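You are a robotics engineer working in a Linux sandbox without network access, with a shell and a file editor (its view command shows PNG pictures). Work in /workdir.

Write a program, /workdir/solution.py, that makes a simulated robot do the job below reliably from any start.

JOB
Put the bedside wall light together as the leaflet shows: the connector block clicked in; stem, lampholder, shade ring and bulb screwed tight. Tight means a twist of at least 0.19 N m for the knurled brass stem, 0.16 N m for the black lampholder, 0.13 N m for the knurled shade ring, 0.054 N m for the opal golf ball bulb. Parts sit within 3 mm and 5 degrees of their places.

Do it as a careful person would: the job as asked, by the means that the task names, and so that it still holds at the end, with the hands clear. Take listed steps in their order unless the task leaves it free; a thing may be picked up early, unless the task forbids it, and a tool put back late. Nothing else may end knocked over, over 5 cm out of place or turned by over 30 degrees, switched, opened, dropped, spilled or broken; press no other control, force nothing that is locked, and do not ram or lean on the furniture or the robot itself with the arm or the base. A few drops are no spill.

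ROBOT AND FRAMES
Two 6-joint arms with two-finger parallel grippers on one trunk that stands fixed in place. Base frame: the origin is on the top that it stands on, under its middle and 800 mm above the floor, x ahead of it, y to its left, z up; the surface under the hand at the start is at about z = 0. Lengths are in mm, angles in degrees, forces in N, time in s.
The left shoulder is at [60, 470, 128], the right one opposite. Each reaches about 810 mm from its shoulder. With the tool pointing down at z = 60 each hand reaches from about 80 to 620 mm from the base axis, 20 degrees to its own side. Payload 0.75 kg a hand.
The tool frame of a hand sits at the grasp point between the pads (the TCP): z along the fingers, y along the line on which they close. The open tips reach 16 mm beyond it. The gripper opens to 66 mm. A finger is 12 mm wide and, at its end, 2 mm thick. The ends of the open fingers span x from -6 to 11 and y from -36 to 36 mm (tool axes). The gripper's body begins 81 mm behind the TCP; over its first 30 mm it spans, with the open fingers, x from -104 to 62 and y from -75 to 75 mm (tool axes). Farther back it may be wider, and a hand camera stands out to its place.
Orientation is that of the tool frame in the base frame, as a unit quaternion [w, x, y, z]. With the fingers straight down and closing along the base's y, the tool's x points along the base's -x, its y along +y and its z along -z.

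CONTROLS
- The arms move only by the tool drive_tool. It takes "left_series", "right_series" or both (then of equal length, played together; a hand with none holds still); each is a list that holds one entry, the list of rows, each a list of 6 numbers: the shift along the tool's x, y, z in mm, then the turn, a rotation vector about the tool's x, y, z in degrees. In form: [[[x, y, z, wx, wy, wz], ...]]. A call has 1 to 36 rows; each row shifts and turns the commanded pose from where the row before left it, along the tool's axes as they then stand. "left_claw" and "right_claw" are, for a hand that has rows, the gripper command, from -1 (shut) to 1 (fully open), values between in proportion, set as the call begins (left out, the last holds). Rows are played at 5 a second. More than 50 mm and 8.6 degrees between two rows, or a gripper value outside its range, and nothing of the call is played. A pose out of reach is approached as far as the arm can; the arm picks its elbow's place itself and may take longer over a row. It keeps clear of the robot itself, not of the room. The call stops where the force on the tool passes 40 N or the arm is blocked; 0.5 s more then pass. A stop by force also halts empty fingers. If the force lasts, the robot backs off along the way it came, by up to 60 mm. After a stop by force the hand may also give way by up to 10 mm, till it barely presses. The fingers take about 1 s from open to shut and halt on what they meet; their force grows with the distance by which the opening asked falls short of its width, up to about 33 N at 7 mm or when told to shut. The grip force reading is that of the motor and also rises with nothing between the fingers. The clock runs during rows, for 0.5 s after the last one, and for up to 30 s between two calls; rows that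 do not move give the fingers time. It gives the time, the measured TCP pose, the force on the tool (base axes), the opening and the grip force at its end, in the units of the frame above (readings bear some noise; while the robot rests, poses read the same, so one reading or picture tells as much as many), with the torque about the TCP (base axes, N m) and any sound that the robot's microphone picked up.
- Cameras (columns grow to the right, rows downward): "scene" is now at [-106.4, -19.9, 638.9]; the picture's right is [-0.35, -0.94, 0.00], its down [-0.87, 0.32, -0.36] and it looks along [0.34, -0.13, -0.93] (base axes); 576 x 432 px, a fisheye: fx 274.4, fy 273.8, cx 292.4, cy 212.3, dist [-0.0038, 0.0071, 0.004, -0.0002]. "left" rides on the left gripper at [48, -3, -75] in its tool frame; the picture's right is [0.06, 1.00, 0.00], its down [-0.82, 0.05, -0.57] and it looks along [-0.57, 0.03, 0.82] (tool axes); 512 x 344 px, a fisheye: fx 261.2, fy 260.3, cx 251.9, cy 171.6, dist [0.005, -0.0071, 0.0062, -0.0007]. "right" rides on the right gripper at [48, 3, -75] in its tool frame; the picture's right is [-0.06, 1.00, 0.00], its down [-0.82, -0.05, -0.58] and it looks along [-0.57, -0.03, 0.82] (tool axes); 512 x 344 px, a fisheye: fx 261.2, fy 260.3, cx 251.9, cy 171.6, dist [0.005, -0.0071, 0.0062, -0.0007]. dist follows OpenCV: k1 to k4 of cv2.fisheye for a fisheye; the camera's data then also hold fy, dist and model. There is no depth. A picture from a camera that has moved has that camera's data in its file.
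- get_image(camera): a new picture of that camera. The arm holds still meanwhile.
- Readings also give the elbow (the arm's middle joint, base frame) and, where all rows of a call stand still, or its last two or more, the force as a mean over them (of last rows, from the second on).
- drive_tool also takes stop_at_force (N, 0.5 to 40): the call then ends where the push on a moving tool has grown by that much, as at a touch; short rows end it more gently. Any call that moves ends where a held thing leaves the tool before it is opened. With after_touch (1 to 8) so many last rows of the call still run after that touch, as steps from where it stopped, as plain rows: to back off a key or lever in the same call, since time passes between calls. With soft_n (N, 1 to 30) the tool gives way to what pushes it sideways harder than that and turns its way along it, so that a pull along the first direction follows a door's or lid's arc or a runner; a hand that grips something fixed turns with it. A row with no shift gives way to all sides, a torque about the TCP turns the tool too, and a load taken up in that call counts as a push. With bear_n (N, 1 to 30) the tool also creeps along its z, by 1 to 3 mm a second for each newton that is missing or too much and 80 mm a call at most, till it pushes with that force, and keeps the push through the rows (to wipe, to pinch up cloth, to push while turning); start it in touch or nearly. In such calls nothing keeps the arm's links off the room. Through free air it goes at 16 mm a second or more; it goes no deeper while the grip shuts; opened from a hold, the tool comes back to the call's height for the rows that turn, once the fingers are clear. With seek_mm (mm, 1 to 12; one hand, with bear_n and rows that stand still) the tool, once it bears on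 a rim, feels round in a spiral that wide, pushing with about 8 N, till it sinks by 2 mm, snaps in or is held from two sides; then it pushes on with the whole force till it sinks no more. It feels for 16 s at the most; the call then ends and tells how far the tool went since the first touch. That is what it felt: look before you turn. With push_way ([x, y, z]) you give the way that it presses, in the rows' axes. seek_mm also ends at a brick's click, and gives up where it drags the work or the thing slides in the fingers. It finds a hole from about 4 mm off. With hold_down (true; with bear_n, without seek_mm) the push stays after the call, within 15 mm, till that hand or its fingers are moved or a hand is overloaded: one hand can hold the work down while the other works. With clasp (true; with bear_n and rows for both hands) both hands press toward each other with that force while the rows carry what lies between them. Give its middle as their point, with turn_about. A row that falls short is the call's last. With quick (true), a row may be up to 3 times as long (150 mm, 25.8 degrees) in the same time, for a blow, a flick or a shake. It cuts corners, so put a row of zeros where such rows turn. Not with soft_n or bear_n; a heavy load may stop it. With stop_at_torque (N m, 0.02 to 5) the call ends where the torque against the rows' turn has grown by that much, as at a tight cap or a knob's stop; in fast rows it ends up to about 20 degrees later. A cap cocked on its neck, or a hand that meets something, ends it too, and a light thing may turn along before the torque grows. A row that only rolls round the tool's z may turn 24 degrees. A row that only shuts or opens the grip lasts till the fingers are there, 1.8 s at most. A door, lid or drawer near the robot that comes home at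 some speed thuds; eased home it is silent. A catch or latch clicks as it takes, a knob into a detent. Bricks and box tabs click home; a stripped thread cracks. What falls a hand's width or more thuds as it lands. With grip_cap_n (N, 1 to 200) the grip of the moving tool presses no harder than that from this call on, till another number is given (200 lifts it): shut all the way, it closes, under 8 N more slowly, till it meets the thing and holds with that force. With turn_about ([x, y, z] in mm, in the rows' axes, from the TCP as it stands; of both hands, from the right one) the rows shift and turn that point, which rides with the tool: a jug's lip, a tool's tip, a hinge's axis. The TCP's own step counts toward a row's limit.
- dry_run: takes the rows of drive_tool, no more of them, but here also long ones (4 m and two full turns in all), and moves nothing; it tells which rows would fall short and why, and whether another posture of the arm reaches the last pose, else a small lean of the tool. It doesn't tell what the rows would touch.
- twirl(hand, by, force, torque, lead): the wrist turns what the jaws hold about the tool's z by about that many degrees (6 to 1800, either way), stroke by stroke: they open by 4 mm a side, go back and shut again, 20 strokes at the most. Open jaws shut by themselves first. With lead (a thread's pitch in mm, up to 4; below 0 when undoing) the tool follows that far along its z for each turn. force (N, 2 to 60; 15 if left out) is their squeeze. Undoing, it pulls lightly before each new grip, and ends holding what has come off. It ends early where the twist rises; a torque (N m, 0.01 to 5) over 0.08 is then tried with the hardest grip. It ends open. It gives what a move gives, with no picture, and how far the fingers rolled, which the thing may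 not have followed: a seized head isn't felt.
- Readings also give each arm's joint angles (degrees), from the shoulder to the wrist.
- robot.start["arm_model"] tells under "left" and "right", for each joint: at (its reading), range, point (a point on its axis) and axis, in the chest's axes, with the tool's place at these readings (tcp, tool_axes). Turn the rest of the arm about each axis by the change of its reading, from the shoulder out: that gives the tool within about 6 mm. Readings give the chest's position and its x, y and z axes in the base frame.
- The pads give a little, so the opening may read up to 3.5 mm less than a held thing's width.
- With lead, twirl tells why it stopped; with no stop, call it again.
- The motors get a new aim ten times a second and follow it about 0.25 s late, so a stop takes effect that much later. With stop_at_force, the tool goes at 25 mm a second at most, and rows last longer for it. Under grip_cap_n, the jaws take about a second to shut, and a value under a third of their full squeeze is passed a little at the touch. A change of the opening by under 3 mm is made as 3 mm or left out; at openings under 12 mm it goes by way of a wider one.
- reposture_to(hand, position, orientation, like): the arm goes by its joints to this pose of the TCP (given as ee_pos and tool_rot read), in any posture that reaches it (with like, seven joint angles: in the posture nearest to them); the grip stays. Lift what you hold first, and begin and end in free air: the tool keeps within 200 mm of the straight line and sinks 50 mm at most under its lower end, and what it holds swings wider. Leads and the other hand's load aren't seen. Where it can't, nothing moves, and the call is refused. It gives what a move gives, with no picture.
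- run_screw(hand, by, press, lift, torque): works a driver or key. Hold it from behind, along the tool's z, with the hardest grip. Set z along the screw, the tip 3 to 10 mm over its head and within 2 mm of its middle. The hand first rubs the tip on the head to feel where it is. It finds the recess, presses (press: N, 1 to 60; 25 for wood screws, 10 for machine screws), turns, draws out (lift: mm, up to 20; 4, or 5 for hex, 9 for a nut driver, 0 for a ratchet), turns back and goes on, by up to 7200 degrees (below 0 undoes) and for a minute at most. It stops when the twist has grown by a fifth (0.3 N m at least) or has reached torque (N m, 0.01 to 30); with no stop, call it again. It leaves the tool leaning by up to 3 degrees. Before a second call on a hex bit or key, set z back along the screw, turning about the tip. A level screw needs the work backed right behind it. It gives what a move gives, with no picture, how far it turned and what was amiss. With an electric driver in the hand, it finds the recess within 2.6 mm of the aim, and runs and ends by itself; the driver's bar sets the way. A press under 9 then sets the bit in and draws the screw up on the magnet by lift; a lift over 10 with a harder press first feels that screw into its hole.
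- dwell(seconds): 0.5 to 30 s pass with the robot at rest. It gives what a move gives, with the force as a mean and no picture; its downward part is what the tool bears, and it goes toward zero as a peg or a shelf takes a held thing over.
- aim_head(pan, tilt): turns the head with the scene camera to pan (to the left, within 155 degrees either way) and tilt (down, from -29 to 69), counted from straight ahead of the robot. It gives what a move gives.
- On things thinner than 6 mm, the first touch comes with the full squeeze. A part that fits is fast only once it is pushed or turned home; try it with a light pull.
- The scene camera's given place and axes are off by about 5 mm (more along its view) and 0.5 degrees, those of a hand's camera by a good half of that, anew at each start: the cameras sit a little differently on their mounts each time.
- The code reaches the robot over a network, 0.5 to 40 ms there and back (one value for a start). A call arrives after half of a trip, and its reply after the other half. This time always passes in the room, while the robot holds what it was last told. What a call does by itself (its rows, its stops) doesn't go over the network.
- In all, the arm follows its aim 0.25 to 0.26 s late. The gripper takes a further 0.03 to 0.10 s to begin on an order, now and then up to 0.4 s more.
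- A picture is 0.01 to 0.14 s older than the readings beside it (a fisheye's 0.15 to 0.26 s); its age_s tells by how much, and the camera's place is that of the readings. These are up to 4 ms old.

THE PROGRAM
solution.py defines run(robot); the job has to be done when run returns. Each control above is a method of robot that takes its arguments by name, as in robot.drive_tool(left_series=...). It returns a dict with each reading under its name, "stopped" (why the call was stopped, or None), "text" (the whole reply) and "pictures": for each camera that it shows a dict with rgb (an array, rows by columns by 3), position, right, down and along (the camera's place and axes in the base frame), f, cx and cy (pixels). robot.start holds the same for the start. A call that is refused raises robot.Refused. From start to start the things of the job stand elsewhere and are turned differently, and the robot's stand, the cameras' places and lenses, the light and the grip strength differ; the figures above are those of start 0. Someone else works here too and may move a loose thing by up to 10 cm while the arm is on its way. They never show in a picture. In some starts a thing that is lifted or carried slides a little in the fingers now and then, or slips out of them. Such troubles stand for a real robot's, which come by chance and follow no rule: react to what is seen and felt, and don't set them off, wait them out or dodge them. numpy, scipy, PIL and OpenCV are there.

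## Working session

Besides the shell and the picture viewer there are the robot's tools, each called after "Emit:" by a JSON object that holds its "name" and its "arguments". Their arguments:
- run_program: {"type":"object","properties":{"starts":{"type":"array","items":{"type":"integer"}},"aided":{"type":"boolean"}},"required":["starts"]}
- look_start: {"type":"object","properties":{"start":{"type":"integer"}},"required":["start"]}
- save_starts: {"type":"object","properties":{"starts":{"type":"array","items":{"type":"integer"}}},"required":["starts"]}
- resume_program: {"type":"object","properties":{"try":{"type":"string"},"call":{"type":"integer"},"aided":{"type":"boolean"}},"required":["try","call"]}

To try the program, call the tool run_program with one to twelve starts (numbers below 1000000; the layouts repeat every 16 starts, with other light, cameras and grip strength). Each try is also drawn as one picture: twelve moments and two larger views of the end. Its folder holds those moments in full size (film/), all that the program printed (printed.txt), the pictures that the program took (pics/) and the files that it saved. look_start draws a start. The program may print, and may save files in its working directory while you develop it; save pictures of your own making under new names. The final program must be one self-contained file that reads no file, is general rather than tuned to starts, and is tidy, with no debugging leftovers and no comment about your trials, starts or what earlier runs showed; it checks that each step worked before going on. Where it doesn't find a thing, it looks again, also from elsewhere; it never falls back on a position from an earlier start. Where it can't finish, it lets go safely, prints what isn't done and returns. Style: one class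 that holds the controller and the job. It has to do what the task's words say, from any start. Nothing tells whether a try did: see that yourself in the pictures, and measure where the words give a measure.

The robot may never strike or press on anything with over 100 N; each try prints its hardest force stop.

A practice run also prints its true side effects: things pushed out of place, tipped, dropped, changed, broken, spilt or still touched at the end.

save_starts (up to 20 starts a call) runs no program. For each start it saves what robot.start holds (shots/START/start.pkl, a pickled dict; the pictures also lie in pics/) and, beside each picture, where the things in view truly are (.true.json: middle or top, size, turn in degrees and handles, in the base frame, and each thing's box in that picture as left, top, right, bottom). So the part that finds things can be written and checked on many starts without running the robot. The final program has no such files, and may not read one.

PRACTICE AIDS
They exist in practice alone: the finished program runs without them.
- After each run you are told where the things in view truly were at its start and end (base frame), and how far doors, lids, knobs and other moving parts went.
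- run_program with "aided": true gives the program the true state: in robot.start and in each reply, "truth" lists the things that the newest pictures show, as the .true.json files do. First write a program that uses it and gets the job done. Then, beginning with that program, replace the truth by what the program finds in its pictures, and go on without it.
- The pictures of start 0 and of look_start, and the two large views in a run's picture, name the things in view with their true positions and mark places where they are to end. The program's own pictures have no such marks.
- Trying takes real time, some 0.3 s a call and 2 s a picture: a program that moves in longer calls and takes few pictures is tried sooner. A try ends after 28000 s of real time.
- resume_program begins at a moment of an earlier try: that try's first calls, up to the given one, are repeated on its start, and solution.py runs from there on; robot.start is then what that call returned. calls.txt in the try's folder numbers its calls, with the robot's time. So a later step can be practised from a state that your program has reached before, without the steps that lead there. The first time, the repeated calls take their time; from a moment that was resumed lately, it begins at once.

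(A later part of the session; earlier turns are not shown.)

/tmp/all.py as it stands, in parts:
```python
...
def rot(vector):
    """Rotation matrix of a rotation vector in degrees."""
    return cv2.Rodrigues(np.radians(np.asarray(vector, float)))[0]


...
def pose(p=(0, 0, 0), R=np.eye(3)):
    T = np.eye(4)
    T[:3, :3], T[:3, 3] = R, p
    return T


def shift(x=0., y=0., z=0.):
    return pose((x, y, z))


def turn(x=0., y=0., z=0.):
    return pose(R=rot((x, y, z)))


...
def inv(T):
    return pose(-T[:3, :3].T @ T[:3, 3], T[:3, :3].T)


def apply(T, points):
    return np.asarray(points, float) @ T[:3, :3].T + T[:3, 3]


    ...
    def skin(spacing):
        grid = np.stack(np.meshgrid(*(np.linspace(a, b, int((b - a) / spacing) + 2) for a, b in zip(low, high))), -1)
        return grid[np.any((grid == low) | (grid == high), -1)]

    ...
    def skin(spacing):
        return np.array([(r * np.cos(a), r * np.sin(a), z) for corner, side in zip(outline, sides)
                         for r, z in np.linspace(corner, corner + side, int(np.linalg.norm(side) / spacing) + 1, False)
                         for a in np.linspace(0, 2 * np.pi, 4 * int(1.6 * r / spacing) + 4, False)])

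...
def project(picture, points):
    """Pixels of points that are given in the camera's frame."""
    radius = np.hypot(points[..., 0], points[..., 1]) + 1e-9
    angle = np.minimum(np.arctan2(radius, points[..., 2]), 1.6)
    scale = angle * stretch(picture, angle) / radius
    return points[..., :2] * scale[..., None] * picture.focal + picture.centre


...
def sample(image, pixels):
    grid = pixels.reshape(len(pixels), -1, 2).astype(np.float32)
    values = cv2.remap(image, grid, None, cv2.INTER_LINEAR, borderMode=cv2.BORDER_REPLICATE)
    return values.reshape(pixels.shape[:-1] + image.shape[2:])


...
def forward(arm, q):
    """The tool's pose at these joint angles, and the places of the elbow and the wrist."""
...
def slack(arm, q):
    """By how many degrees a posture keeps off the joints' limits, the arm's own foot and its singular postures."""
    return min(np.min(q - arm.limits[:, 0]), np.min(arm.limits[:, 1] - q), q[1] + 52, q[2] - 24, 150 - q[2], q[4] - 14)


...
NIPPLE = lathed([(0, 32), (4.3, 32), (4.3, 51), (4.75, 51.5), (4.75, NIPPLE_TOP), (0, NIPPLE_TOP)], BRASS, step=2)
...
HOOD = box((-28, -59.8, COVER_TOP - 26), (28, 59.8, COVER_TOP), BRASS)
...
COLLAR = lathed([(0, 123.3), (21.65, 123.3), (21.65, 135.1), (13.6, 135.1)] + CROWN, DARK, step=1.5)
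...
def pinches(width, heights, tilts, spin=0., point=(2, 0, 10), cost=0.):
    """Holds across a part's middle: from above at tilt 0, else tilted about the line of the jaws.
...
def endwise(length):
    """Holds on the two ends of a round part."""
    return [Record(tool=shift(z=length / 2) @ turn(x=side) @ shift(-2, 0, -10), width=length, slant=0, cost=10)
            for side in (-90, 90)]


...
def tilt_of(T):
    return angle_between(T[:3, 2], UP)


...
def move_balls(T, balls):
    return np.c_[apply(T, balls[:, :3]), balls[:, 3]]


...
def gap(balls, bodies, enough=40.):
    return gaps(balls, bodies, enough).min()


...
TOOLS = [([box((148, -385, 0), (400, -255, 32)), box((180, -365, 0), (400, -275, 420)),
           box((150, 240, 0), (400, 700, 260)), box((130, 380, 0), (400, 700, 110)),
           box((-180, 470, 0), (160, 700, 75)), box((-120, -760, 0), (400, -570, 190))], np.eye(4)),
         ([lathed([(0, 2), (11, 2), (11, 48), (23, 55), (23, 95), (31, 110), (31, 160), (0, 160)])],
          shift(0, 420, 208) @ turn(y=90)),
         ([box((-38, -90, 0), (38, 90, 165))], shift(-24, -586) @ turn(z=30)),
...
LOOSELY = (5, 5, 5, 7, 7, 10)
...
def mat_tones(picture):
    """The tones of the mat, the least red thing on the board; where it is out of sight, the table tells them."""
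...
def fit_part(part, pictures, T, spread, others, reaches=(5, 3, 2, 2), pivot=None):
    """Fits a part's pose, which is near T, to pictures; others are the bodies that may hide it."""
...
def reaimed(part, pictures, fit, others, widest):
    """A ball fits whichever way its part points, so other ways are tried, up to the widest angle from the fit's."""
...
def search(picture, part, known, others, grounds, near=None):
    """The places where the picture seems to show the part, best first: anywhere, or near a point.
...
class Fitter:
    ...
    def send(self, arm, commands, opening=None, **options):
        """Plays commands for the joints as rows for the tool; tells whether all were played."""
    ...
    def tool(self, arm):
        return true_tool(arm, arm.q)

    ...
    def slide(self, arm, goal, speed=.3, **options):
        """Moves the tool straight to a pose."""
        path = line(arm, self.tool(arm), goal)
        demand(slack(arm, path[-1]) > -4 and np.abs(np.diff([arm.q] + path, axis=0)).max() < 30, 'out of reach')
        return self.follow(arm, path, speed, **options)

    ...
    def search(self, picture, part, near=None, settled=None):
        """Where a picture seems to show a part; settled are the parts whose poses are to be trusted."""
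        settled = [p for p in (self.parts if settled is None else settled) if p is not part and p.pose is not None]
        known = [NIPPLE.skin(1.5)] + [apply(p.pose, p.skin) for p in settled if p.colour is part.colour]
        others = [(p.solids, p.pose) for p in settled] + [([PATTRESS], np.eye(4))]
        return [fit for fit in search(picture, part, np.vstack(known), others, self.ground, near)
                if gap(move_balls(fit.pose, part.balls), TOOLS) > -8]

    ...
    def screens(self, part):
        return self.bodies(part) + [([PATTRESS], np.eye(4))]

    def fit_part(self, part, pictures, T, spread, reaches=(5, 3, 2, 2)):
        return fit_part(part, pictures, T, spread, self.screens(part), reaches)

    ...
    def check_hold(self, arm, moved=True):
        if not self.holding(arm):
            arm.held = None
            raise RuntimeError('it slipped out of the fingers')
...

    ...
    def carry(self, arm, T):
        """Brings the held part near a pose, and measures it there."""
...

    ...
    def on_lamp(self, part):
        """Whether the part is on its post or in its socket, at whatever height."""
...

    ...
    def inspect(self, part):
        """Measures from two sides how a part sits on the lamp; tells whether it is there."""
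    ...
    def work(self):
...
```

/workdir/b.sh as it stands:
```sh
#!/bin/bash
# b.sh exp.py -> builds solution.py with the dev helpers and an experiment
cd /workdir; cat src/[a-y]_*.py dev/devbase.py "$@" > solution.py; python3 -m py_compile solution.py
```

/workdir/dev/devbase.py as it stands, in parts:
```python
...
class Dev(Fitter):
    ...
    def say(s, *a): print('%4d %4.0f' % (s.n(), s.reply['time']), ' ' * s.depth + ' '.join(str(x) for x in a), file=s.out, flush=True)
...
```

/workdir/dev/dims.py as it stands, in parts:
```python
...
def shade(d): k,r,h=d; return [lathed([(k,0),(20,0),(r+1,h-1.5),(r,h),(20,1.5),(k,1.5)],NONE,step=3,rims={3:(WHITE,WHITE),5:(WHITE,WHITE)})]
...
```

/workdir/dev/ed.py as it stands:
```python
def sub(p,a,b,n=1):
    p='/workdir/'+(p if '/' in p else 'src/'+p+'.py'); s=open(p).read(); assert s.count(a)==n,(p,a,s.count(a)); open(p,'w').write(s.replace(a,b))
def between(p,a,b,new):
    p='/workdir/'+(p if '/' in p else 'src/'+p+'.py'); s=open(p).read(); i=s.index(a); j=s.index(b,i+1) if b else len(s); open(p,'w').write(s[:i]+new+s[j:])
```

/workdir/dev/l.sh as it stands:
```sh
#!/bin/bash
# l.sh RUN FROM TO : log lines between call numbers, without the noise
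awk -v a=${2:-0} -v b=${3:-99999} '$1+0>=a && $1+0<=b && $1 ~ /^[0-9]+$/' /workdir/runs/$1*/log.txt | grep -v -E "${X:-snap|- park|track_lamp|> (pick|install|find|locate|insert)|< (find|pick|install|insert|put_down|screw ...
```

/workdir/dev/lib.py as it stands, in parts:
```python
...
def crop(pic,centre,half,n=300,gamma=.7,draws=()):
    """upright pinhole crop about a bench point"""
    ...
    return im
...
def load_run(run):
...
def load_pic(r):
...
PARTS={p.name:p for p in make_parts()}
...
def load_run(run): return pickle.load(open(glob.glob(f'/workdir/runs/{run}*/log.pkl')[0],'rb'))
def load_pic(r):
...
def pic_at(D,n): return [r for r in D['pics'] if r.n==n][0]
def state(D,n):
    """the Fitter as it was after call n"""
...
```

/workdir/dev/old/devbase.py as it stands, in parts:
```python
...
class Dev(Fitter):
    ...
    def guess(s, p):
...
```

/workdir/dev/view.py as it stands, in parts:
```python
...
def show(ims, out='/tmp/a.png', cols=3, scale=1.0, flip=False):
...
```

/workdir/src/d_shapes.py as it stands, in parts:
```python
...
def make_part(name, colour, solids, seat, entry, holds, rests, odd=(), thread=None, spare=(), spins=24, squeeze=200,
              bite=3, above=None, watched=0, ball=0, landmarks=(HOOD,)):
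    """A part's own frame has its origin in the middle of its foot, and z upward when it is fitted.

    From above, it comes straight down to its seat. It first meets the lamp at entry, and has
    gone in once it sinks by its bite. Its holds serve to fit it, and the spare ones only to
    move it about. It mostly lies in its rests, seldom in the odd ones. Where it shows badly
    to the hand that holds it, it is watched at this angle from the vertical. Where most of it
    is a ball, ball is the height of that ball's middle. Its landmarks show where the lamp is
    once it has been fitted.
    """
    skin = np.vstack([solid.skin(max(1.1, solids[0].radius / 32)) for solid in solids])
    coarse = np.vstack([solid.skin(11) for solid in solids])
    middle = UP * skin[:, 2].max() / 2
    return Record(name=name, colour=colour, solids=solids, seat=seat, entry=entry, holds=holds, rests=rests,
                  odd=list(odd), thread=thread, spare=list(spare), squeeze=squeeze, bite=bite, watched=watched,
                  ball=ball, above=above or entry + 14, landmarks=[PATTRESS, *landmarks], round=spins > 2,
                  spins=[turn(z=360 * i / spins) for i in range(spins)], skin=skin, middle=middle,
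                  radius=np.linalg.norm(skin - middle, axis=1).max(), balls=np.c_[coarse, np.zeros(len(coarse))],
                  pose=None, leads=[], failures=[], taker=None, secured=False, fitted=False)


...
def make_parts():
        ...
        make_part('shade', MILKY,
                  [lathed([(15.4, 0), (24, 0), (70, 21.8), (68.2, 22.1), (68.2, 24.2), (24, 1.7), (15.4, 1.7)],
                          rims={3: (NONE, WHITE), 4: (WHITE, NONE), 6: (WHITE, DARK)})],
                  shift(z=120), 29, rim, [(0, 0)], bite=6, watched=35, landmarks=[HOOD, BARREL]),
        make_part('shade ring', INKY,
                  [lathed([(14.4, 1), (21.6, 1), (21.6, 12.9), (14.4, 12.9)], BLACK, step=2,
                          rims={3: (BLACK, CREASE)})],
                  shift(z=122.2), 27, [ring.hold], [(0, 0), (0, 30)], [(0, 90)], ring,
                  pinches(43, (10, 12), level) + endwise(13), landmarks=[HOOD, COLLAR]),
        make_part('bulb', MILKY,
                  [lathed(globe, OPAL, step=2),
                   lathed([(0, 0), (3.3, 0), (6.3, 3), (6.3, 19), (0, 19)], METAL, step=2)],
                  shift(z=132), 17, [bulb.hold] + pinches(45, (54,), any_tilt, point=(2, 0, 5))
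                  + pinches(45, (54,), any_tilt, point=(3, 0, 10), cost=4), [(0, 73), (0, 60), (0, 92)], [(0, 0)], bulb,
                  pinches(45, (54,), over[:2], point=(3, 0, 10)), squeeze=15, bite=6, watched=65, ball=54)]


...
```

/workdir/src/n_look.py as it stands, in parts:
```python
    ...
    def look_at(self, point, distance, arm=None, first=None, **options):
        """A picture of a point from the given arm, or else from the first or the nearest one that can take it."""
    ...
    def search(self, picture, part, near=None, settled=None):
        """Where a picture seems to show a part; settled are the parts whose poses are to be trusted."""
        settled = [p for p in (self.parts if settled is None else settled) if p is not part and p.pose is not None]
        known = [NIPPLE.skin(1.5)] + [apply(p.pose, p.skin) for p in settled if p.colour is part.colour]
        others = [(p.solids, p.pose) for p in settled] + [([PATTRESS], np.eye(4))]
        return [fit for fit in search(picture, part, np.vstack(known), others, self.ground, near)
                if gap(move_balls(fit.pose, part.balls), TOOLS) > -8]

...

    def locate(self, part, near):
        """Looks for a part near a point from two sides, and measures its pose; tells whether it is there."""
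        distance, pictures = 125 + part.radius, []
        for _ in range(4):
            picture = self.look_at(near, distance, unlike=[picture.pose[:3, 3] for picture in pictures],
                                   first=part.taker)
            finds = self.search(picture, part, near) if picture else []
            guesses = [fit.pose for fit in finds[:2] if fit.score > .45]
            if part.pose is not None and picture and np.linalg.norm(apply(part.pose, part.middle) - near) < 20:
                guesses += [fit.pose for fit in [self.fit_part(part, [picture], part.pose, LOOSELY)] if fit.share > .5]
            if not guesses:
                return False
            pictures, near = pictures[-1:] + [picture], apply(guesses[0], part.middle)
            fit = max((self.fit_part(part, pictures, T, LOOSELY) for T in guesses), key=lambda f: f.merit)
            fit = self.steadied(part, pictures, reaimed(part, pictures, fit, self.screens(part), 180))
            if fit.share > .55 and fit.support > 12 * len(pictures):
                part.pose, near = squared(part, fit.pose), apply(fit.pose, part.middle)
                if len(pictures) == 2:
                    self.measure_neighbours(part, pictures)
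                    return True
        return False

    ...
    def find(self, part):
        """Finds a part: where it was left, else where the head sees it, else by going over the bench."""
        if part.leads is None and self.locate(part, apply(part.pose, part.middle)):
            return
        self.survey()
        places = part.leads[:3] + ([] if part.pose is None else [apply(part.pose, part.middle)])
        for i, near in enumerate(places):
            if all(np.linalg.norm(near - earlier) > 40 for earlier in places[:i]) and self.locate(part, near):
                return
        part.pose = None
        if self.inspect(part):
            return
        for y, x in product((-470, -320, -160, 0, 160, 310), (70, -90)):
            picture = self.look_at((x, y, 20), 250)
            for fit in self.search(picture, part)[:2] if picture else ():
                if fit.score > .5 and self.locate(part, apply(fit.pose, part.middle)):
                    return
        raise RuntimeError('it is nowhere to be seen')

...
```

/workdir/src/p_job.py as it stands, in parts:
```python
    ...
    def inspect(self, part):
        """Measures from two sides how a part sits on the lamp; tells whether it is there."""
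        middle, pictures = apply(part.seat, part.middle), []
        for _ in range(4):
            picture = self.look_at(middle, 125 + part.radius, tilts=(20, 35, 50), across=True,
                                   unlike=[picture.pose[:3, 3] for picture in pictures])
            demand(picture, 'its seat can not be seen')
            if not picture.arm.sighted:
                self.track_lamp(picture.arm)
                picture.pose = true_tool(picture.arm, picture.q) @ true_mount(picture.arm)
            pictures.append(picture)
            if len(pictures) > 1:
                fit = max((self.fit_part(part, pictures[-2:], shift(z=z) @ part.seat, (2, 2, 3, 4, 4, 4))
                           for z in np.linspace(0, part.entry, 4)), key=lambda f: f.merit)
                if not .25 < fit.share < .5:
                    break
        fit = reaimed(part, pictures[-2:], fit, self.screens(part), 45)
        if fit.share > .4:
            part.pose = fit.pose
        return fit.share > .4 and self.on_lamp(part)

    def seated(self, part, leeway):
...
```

View /tmp/a.png

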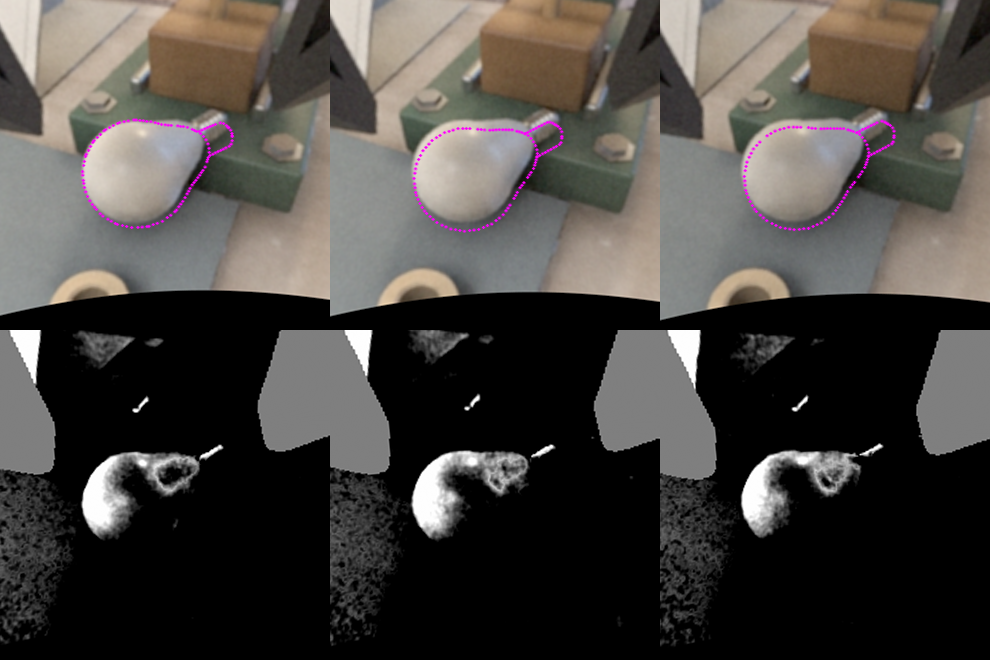

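```bash
cd /workdir && X="nothing" dev/l.sh 033 619 640 | head -16; cat > /tmp/t6.py <<'E'
exec(open('/workdir/dev/lib.py').read())
D=load_run('033'); ims=[]
for n in (592,603,614):
    r=pic_at(D,n); p=load_pic(r); s=state(D,n); part=s.parts[-1]; part.pose=r.poses['bulb']; near=apply(part.pose,part.middle)
    F=search(p,part,NIPPLE.skin(1.5),s.screens(part),s.ground,near)
    print(n,[(round(x.score,2),round(x.share,2),round(x.guess.score,2),x.guess.rest,x.guess.yaw,apply(x.pose,part.middle).round(),round(gap(move_balls(x.pose,part.balls),TOOLS),1)) for x in F])
    for reaches in ((5,3,2,2),(8,5,3,2,2),(12,8,5,3,2,2)):
        f=s.fit_part(part,[p],part.pose,LOOSELY,reaches); print('   ',reaches,'%.2f of %d'%(f.share,f.count),apply(f.pose,part.middle).round(),round(tilt_of(f.pose)),round(gap(move_balls(f.pose,part.balls),TOOLS),1))
    print('   mat',mat_tones(p), 'ball', sample(p.tones,project(p,apply(inv(p.pose),apply(f.pose,(0,0,54))))[None,None])[0,0]-mat_tones(p))
E
python3 /tmp/t6.py
```

```text
 620 1224 . snap right [63.9 -538.1 266.1] sd [3.3 1.5] [-7.4 9.8] True
 622 1228 . snap right [-60.7 -534.2 266.2] sd [3.3 1.5] [-7.4 9.8] True
 624 1231 . snap right [125.4 -359.8 267.1] sd [3.3 1.5] [-7.4 9.8] True
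 624 1231 > locate bulb [140.1 -318.3 36.6]
 626 1234 . snap right [139.5 -360.9 199.0] sd [3.3 1.5] [-7.4 9.8] True
 628 1239 . snap right [28.3 -368.4 153.9] sd [3.3 1.5] [-7.4 9.8] True
 628 1239 < locate True bulb: mine [139.3 -319.2 37.0] t94.6 ERR [0.7 -0.5 1.0] t95 y-164 cpu 8
 628 1239 < find cpu 14
 628 1239 - choose_move move(bulb right tilt 45 w 45 final True <[173.1 -336.9 40.1] t94.6 h152> -> <[0.0 0.0 132.0] t0.0 h-165>) 
 628 1239 > track_lamp left
 629 1251 - park 
 631 1256 . snap left [-54.8 31.2 264.8] SIGHT sd [3.3 1.5] [5.6 5.8] True
 631 1256 < track_lamp 
 631 1256 > track_lamp right
 631 1256 < track_lamp 
 631 1256 > pick move(bulb right tilt 45 w 45 final True <[173.1 -336.9 40.1] t94.6 h152> -> <[0.0 0.0 132.0] t0.0 h-165>)
592 [(np.float64(0.62), np.float64(0.76), np.float32(0.48), (0, 60), 195, array([ 139., -309.,   27.]), np.float64(-14.9)), (np.float64(0.57), np.float64(0.73), np.float32(0.41), (0, 73), 225, array([ 137., -302.,   30.]), np.float64(-14.7))]
    (5, 3, 2, 2) 0.50 of 119 [ 134. -324.   39.] 85 -1.9
    (8, 5, 3, 2, 2) 0.71 of 108 [ 139. -320.   35.] 90 -4.9
    (12, 8, 5, 3, 2, 2) 0.93 of 113 [ 139. -320.   36.] 95 -4.5
   mat [ 4.78 -0.04  0.  ] ball [0.29 0.1  0.08]
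603 [(np.float64(0.63), np.float64(0.77), np.float32(0.49), (0, 60), 210, array([ 137., -305.,   28.]), np.float64(-16.0)), (np.float64(0.62), np.float64(0.73), np.float32(0.5), (0, 73), 225, array([ 137., -302.,   30.]), np.float64(-15.0))]
    (5, 3, 2, 2) 0.29 of 112 [ 136. -322.   34.] 92 -4.8
    (8, 5, 3, 2, 2) 0.73 of 113 [ 139. -319.   35.] 87 -5.8
    (12, 8, 5, 3, 2, 2) 0.91 of 112 [ 139. -320.   37.] 95 -4.5
   mat [ 4.75 -0.04 -0.  ] ball [0.27 0.11 0.08]
614 [(np.float64(0.62), np.float64(0.77), np.float32(0.47), (0, 60), 195, array([ 139., -308.,   28.]), np.float64(-15.5)), (np.float64(0.58), np.float64(0.75), np.float32(0.41), (0, 73), 225, array([ 137., -302.,   31.]), np.float64(-14.7))]
    (5, 3, 2, 2) 0.34 of 111 [ 136. -323.   35.] 93 -4.0
    (8, 5, 3, 2, 2) 0.61 of 112 [ 139. -320.   35.] 89 -4.8
    (12, 8, 5, 3, 2, 2) 0.91 of 112 [ 139. -319.   37.] 95 -4.5
   mat [ 4.66 -0.04 -0.  ] ball [0.25 0.1  0.08]
```

```bash
cd /workdir && python3 - <<'E'
exec(open('/workdir/dev/ed.py').read())
between('n_look', "    def locate(self, part, near):", "            pictures, near = pictures[-1:]", '''    def guesses(self, picture, part, near):
        """Poses near a point in which the picture seems to show the part, the one last known among them."""
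        guesses = [fit.pose for fit in self.search(picture, part, near)[:2] if fit.score > .45]
        if part.pose is not None and np.linalg.norm(apply(part.pose, part.middle) - near) < 20:
            fit = max((self.fit_part(part, [picture], part.pose, LOOSELY, wide + (5, 3, 2, 2)) for wide in ((), (12, 8))),
                      key=lambda f: f.merit)
            guesses += [fit.pose] * (fit.share > .5)
        return guesses

    def locate(self, part, near):
        """Looks for a part near a point from two sides, and measures its pose; tells whether it is there."""
        eyes, pictures, blanks = [], [], 0
        for _ in range(5):
            picture = self.look_at(near, 125 + part.radius, unlike=eyes[-2:], first=part.taker)
            guesses = self.guesses(picture, part, near) if picture else []
            blanks += not guesses
            if not picture or blanks == 2:
                break
            eyes.append(picture.pose[:3, 3])
            if not guesses:
                continue
''')
sub('n_look', "guesses += [fit.pose] * (fit.share > .5)", "if fit.share > .5:\n                guesses.append(fit.pose)")
sub('n_look', """            fit = max((self.fit_part(part, [picture], part.pose, LOOSELY, wide + (5, 3, 2, 2)) for wide in ((), (12, 8))),
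                      key=lambda f: f.merit)
""", """            fit = max((self.fit_part(part, [picture], part.pose, LOOSELY, reaches)
                       for reaches in ((5, 3, 2, 2), (12, 8, 5, 3, 2, 2))), key=lambda f: f.merit)
""")
sub('n_look', "if gap(move_balls(fit.pose, part.balls), TOOLS) > -8]", "if gap(move_balls(fit.pose, part.balls), TOOLS) > (-20 if part.ball else -8)]")
sub('c_arm', '''    return min(np.min(q - arm.limits[:, 0]), np.min(arm.limits[:, 1] - q), q[1] + 52, q[2] - 24, 150 - q[2], q[4] - 14)
''', '''    out = np.hypot(*(forward(arm, q)[0][:2, 3] - arm.shoulder[:2]))
    return min(np.min(q - arm.limits[:, 0]), np.min(arm.limits[:, 1] - q), (out - 105) / 5,
               q[1] + 52, q[2] - 24, 150 - q[2], q[4] - 14)
''')
E
sed -n '/def guesses/,/def steadied/p' src/n_look.py; ./b.sh; cat > /tmp/t7.py <<'E'
exec(open('/workdir/dev/lib.py').read())
# nearest approach of the TCP to the arm's own axis in earlier runs
out=[]
for f in sorted(glob.glob('/workdir/runs/03*/log.pkl')):
    D=pickle.load(open(f,'rb'))
    for n,(name,k,r) in enumerate(D['calls']):
        for h,sg in (('left',1),('right',-1)):
            if h+'_series' in k and 'time' in r:
                p=np.array(r[h+'_ee_pos']); out.append((round(np.hypot(p[0]-60,p[1]-470*sg)),round(p[2]),f[14:25],n,'out of reach' in r['text']))
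print(sorted(out)[:14]); print([o for o in out if o[-1]])
E
python3 /tmp/t7.py
```

```text
    def guesses(self, picture, part, near):
        """Poses near a point in which the picture seems to show the part, the one last known among them."""
        guesses = [fit.pose for fit in self.search(picture, part, near)[:2] if fit.score > .45]
        if part.pose is not None and np.linalg.norm(apply(part.pose, part.middle) - near) < 20:
            fit = max((self.fit_part(part, [picture], part.pose, LOOSELY, reaches)
                       for reaches in ((5, 3, 2, 2), (12, 8, 5, 3, 2, 2))), key=lambda f: f.merit)
            if fit.share > .5:
                guesses.append(fit.pose)
        return guesses

    def locate(self, part, near):
        """Looks for a part near a point from two sides, and measures its pose; tells whether it is there."""
        eyes, pictures, blanks = [], [], 0
        for _ in range(5):
            picture = self.look_at(near, 125 + part.radius, unlike=eyes[-2:], first=part.taker)
            guesses = self.guesses(picture, part, near) if picture else []
            blanks += not guesses
            if not picture or blanks == 2:
                break
            eyes.append(picture.pose[:3, 3])
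            if not guesses:
                continue
            pictures, near = pictures[-1:] + [picture], apply(guesses[0], part.middle)
            fit = max((self.fit_part(part, pictures, T, LOOSELY) for T in guesses), key=lambda f: f.merit)
            fit = self.steadied(part, pictures, reaimed(part, pictures, fit, self.screens(part), 180))
            if fit.share > .55 and fit.support > 12 * len(pictures):
                part.pose, near = squared(part, fit.pose), apply(fit.pose, part.middle)
                if len(pictures) == 2:
                    self.measure_neighbours(part, pictures)
                    return True
        return False

    def steadied(self, part, pictures, fit):
[(48, 201, '033_start36', 609, True), (49, 202, '033_start36', 598, True), (111, 184, '033_start36', 620, False), (151, 184, '031_start40', 44, False), (171, 79, '031_start29', 37, False), (175, 81, '030_start45', 37, False), (186, 29, '031_start29', 44, False), (187, 29, '031_start29', 45, False), (187, 29, '031_start29', 46, False), (187, 30, '030_start45', 45, False), (188, 59, '031_start29', 47, False), (189, 30, '030_start45', 46, False), (190, 30, '030_start45', 47, False), (191, 60, '030_start45', 48, False)]
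[(49, 202, '033_start36', 598, True), (48, 201, '033_start36', 609, True)]
```

```bash
cd /workdir && cat dev/x_drop.py; cat dev/ck.py; grep -E "MARK find (shade ring|bulb)" runs/031_start39/log.txt runs/031_start33/log.txt
```

```text
import random
DROP = None
def main(d):
    rng = random.Random(int(1000 * sum(d.arms[0].command) + d.spy.start['pictures']['scene']['f'] * 1000)); todo = {p.name for p in d.parts if DROP is None or p.name in DROP}; send = d.send; carry = d.carry; state = {}
    def carry2(arm, T):
        state['on'] = arm.held.name in todo; state['part'] = arm.held.name
        try: carry(arm, T)
        finally: state['on'] = False
    def send2(arm, commands, *a, **k):
        if state.get('on') and arm.held and len(commands) > 3:
            state['on'] = False; todo.discard(state['part']); cut = rng.randrange(1, len(commands))
            send(arm, commands[:cut]); d.say('DROP', state['part'], 'row', cut, 'of', len(commands), d.state(arm))
            send(arm, [arm.command] * 4, min(66, arm.width + (50 if arm.held is d.shade else 14)), grip_cap_n=200)
            send(arm, [arm.command] * 6, 0); return False
        return send(arm, commands, *a, **k)
    d.send, d.carry = send2, carry2
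    fit = d.fit
    def fit2(part): d.fails = 4; fit(part)
    d.fit = fit2
    d.work()
"""ck.py RUN CALL -> writes /tmp/ck.py with the checkpoint"""
import sys,pickle,zlib,base64
D=pickle.load(open(__import__('glob').glob(f'/workdir/runs/{sys.argv[1]}*/log.pkl')[0],'rb'))
if len(sys.argv)<3: print({k:v['tag'] for k,v in D['marks'].items()})
else: open('/tmp/ck.py','w').write('CHECKPOINT=%r\n'%base64.b64encode(zlib.compress(pickle.dumps(D['marks'][int(sys.argv[2])]))))
runs/031_start39/log.txt: 415  840  == MARK find shade ring
runs/031_start39/log.txt: 488 1003  == MARK find bulb
runs/031_start33/log.txt: 424  894  == MARK find shade ring
runs/031_start33/log.txt: 506 1075  == MARK find bulb
```

```bash
cd /workdir && python3 - <<'E'
exec(open('/workdir/dev/ed.py').read())
sub('d_shapes', "bite=3, above=None, watched=0, ball=0, landmarks=(HOOD,)):", "bite=3, above=None, watched=0, ball=0, perches=(), landmarks=(HOOD,)):")
sub('d_shapes', """    move it about. It mostly lies in its rests, seldom in the odd ones. Where it shows badly
    to the hand that holds it, it is watched at this angle from the vertical. Where most of it
    is a ball, ball is the height of that ball's middle. Its landmarks show where the lamp is
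    once it has been fitted.
""", """    move it about. It mostly lies in its rests, seldom in the odd ones, and in its perches if
    it falls into the shade. Where it shows badly to the hand that holds it, it is watched at
    this angle from the vertical. Where most of it is a ball, ball is the height of that ball's
    middle. Its landmarks show where the lamp is once it has been fitted.
""")
sub('d_shapes', """                  spins=[turn(z=360 * i / spins) for i in range(spins)], skin=skin, middle=middle,
""", """                  perches=[turn(z=bearing) @ T for bearing in range(0, 360, 15) for T in perches],
                  spins=[turn(z=360 * i / spins) for i in range(spins)], skin=skin, middle=middle,
""")
sub('d_shapes', "pinches(43, (10, 12), level) + endwise(13), landmarks=[HOOD, COLLAR]),", "pinches(43, (10, 12), level) + endwise(13), perches=[shift(36, 0, 129) @ turn(y=-24)],\n                  landmarks=[HOOD, COLLAR]),")
sub('d_shapes', "squeeze=15, bite=6, watched=65, ball=54)]", "squeeze=15, bite=6, watched=65, ball=54,\n                  perches=[shift(36, 0, 153) @ turn(z=yaw) @ turn(y=-90) @ shift(z=-54) for yaw in (-70, 0, 70)])]")
sub('p_job', """        if fit.share > .4:
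            part.pose = fit.pose
        return fit.share > .4 and self.on_lamp(part)
""", """        if fit.share <= .4 and part.perches:
            fit = max((self.fit_part(part, pictures[-2:], T, LOOSELY, (9, 5, 3, 2)) for T in part.perches),
                      key=lambda f: f.merit)
            fit = reaimed(part, pictures[-2:], fit, self.screens(part), 70)
        if fit.share > .4:
            part.pose = fit.pose
        return fit.share > .4 and self.on_lamp(part)
""")
sub('p_job', '"""Measures from two sides how a part sits on the lamp; tells whether it is there."""', '"""Measures from two sides how a part sits on the lamp, or lies in the shade; tells whether it is on the lamp."""')
sub('n_look', """        if self.inspect(part):
            return
""", """        if self.inspect(part) or part.pose is not None and self.locate(part, apply(part.pose, part.middle)):
            return
        part.pose = None
""")
E
cat > dev/x_dish.py <<'E'

import random
def main(d):
    rng = random.Random(SEED); todo = {'shade ring': 2, 'bulb': 2}; carry = d.carry
    def carry2(arm, T):
        carry(arm, T); part = arm.held
        if todo.get(part.name) and np.hypot(*T[:2, 3]) < 5:
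            todo[part.name] -= 1; off = rot((0, 0, rng.uniform(0, 360)))[:, 0] * rng.uniform(18, 40)
            d.slide(arm, shift(*off) @ d.tool(arm)); d.say('DROP', part.name, d.state(arm))
            d.send(arm, [arm.command] * 6, 66, grip_cap_n=200); d.send(arm, [arm.command] * 6, 0); d.check_hold(arm)
    d.carry = carry2
    fit = d.fit
    def fit2(part): d.fails = 6; fit(part)
    d.fit = fit2
    d.work()
SEED = 1
E
python3 dev/ck.py 031_start39 415 && ./b.sh /tmp/ck.py dev/x_dish.py; awk 'length>120 {print FILENAME": "FNR": "length}' src/*.py
```

```text
src/p_job.py: 159: 121
```

Emit:
{"name": "resume_program", "arguments": {"try": "031_start39", "call": 415, "aided": true}}

```text
start 39: the program ran to its end; ended at 1452 s after 244 calls; force stops 0; side effects: none; picture: runs/034_start39/film.png
truly, at the start (base frame, mm): brass wall light cover middle [253.0, 237.0, 25.0], turned -75.0 degrees; brass lampholder cup middle [253.0, 114.0, 20.0], turned 41.0 degrees; enamel dish shade middle [305.0, -205.0, 25.0], turned -90.0 degrees; lever connector block middle [183.0, -55.0, 19.0], turned 6.0 degrees; knurled brass stem middle [162.0, 205.0, 25.0], turned 67.0 degrees; black lampholder middle [345.0, -57.0, 31.0], turned -65.0 degrees; knurled shade ring middle [114.0, -157.0, 16.0], turned -120.0 degrees; opal golf ball bulb middle [292.0, -316.0, 30.0], turned 56.0 degrees; drill driver chuck middle [337.0, 410.0, 208.0], turned to -0.0 degrees (shut 0.0, open 360.0); oak wall light pattress middle [260.0, -10.0, 40.0], turned -90.0 degrees; arbor press ram middle [475.0, -330.0, 190.0], slid to -0.0 (shut 0.0, open 40.0); wall kit board middle [260.0, -10.0, 14.0], turned -90.0 degrees; bedside wall light leaflet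 middle [535.0, -6.0, 133.0], turned -89.0 degrees; drill driver trigger middle [432.0, 410.0, 160.0], slid to -0.0 (shut 0.0, open 8.0); drill driver direction switch middle [462.0, 406.0, 175.0], slid to 0.0 (shut 0.0, open 8.0); drill driver middle [445.0, 410.0, 144.0], turned 90.0 degrees
truly, at the end (base frame, mm): brass wall light cover middle [259.0, -12.0, 43.0], turned -90.0 degrees; enamel dish shade middle [260.0, -12.0, 132.0], turned 111.0 degrees; knurled brass stem middle [260.0, -11.0, 83.0], turned -127.0 degrees; black lampholder middle [260.0, -11.0, 124.0], turned -43.0 degrees; knurled shade ring middle [276.0, -8.0, 144.0], turned 108.0 degrees; opal golf ball bulb middle [292.0, -316.0, 30.0], turned 56.0 degrees; drill driver chuck middle [337.0, 410.0, 208.0], turned to -0.0 degrees (shut 0.0, open 360.0); glue gun switch middle [250.0, -620.0, 149.0], turned to -8.0 degrees (shut -8.0, open 8.0); oak wall light pattress middle [260.0, -11.0, 40.0], turned -90.0 degrees; wall kit board middle [260.0, -11.0, 14.0], turned -90.0 degrees
truly, parts that move: drill driver chuck turns from 0 (shut) to 360 (open) degrees: -0 at the start, -0 to -0 on the way, -0 at the end; arbor press ram slides from 0 (shut) to 40 (open) mm: -0 at the start, -0 to -0 on the way, -0 at the end; drill driver trigger slides from 0 (shut) to 8 (open) mm: -0 at the start, -0 to -0 on the way, -0 at the end; drill driver direction switch slides from 0 (shut) to 8 (open) mm: 0 at the start, 0 to 0 on the way, 0 at the end; drill driver battery release button slides from 0 (shut) to 4 (open) mm: -0 at the start, -0 to -0 on the way, -0 at the end; glue gun switch turns from -8 (shut) to 8 (open) degrees: -8 at the start, -8 to -8 on the way, -8 at the end; arbor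 press lever turns from 0 (shut) to 100 (open) degrees: -0 at the start, -0 to -0 on the way, -0 at the end; laser level switch turns from -8 (shut) to 8 (open) degrees: -8 at the start, -8 to -8 on the way, -8 at the end
connector block: fitted
brass cover: fitted
stem: fitted
cup: fitted
lampholder: fitted
shade: fitted
shade ring: it slipped out of the fingers
shade ring: it slipped out of the fingers
shade ring: it has been moved
shade ring: no hand can take it from where it lies
shade ring: it is nowhere to be seen
shade ring: it is nowhere to be seen
Stopped: dev: too many setbacks.
Not done: shade ring, bulb.
```

```bash
cd /workdir && X="snap|park|track_lamp|fit shade ring <|> (pick|install|find|locate|insert|recover|inspect)|< (find|recover)|MARK|survey|withdraw|release|shut|hover" W=170 dev/l.sh 034 430 620 | head -60
```

```text
 432 869 - measure_held fit(0.69 of 121 x[-0.8 -0.0 -0.1 0.1 -1.0 0.0]) shade ring: mine [-146.4 -148.4 43.7] t27.5 ERR [1.6 -1.4 -0.3] t28 y-121 grip <[-0.5 -0.1 23.9] t
 432 869 < pick 
 434 874 - measure_held fit(0.63 of 123 x[0.4 -0.1 -0.0 -0.0 -0.9 -0.0]) shade ring: mine [2.4 -1.5 170.6] t0.9 ERR [0.4 -0.5 -0.4] t1 y-72 grip <[-0.2 -0.1 23.9] t178.1 
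 434 874 - carry [r [2.4 -1.9 188.0] t1 r-165 foot [2.4 -1.5 164.1] t0.9 o41.7 F[-5.7 -13.3 -5.6] tw-0.06] 
 435 878 DROP shade ring [r [25.9 25.2 188.6] t1 r-167 foot [25.9 25.6 164.8] t0.8 o41.7 F[-7.5 -16.1 -6.3] tw-0.01]
 437 883 XX insert it slipped out of the fingers [r [26.0 25.3 188.8] t1 r-167 o0.0 F[-0.9 -0.6 -1.1] tw-0.02]
 446 906 < locate False shade ring: mine [103.5 27.1 27.5] t30.0 ERR [78.5 3.1 -108.5] t22 y-70 
 450 917 < inspect False shade ring: mine [26.3 24.5 136.2] t22.1 ERR [1.3 0.5 0.2] t22 y-70 
 454 923 < locate True shade ring: mine [25.6 24.9 135.9] t21.6 ERR [0.6 0.9 -0.1] t22 y-70 
 454 923 - choose_move move(shade ring right tilt 0 w 43 final True <[27.3 26.6 129.9] t21.6 h-135> -> <[0.0 0.0 122.2] t0.0 h60>) 
 457 932 - confirm (<[27.7 27.3 130.0] t22.0 h-135>,0.8) [r [10.0 7.8 195.5] t21 r26 o66.0 F[-3.6 -9.4 -2.7] tw-0.05] shade ring: mine [26.0 25.6 136.0] t22.0 ERR [1.0 1.
 459 934 - confirm (<[27.5 27.1 130.1] t22.4 h-135>,0.3) [r [17.8 17.9 164.2] t22 r28 o66.0 F[0.5 2.3 4.0] tw-0.03] shade ring: mine [25.8 25.4 136.0] t22.4 ERR [0.8 1.4 
 467 944 - measure_held fit(0.58 of 120 x[-0.6 -0.1 -0.1 0.0 -1.2 0.0]) shade ring: mine [23.9 26.5 162.4] t23.4 ERR [0.9 1.5 -0.6] t22 y-70 grip <[-0.7 0.1 24.8] t178.9 
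 467 944 < pick 
 470 955 - measure_held fit(0.55 of 120 x[-0.9 -0.2 -0.1 0.0 -0.9 0.0]) shade ring: mine [-1.2 0.9 171.6] t0.6 ERR [-0.2 -0.1 -1.4] t2 y116 grip <[-1.7 -0.2 24.7] t178.0 
 470 955 - carry [r [-0.3 1.5 189.8] t1 r-165 foot [-1.2 0.8 165.1] t0.6 o41.7 F[6.1 15.0 4.8] tw-0.04] 
 471 957 DROP shade ring [r [1.6 -21.8 191.0] t2 r-166 foot [0.7 -22.4 166.3] t0.5 o41.7 F[5.2 12.3 3.5] tw-0.01]
 473 963 XX insert it slipped out of the fingers [r [1.7 -21.6 191.3] t2 r-166 o0.0 F[-1.2 -3.2 -1.5] tw-0.03]
 483 990 < locate True shade ring: mine [51.9 -48.4 45.4] t89.9 ERR [46.9 -27.4 -97.6] t53 y123 
 483 990 - choose_move move(shade ring right tilt 90 w 13 final False <[58.3 -48.4 45.3] t89.9 h-180> -> <[-105.0 43.5 33.6] t90.0 h90>) cpu 38
 486 1022 XX confirm it has been moved [r [50.3 -86.5 84.6] t45 r-95 o20.7 F[-5.9 -5.6 0.6] tw0.03]
 498 1050 < locate False shade ring: mine [52.3 -61.6 33.8] t87.9 ERR [47.3 -40.6 -109.2] t53 y123 
 504 1061 < locate False shade ring: mine [52.1 -59.0 28.2] t87.3 ERR [47.1 -38.0 -114.8] t53 y123 
 508 1074 < inspect False shade ring: unknown; true [5.0 -21.0 143.0] 
 525 1109 < locate False shade ring: unknown; true [16.0 3.0 144.0] 
 531 1120 < locate False shade ring: unknown; true [16.0 3.0 144.0] 
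 538 1136 < locate False shade ring: unknown; true [16.0 3.0 144.0] 
 549 1158 < locate True shade ring: mine [146.1 -295.7 24.3] t93.5 ERR [130.1 -298.7 -119.7] t60 y108 
 549 1158 XX make_room no hand can take it from where it lies
 560 1193 < locate False shade ring: mine [133.2 -303.1 35.5] t125.6 ERR [117.2 -306.1 -108.5] t60 y108 cpu 3
 564 1202 < inspect False shade ring: unknown; true [16.0 3.0 144.0] 
 581 1238 < locate False shade ring: unknown; true [16.0 3.0 144.0] 
 591 1276 < locate False shade ring: mine [-5.0 87.5 36.7] t100.6 ERR [-21.0 84.5 -107.3] t60 y108 cpu 4
 598 1302 < locate False shade ring: mine [-5.0 87.5 36.7] t100.6 ERR [-21.0 84.5 -107.3] t60 y108 
 608 1328 < locate False shade ring: mine [-5.0 87.5 36.7] t100.6 ERR [-21.0 84.5 -107.3] t60 y108 
 613 1338 XX find it is nowhere to be seen
 619 1358 < locate False shade ring: mine [-5.0 87.5 36.7] t100.6 ERR [-21.0 84.5 -107.3] t60 y108 
```

```bash
cd /workdir && cat > /tmp/t8.py <<'E'
exec(open('/workdir/dev/lib.py').read())
D=load_run('034'); last=None
for r in D['pics']:
    t=(tuple(r.truth['knurled shade ring']['centre']),r.truth['enamel dish shade']['yaw'])
    if t!=last and r.n>472: print(r.n,r.hand,t,r.pose[:3,3].round())
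    last=t
ring=PARTS['shade ring']; ims=[]
P=[r for r in D['pics'] if r.hand!='scene']
for lo,hi,c in ((479,483,(52,-48,45)),(545,549,(146,-296,24)),(505,508,(0,-10,140))):
    T=[r for r in D['pics'] if r.n>hi][0].poses['shade ring']
    for r in [r for r in P if lo<=r.n<=hi][-2:]: ims.append(crop(load_pic(r),c,60,300,draws=[(ring.solids,T)] if T is not None else []))
show(ims[::2]+ims[1::2],cols=3)
E
python3 /tmp/t8.py
```

```text
479 scene ((265.0, -32.0, 143.0), 89.0) [-353.   10.  646.]
523 right ((276.0, -8.0, 144.0), 111.0) [121. -89.  90.]
```

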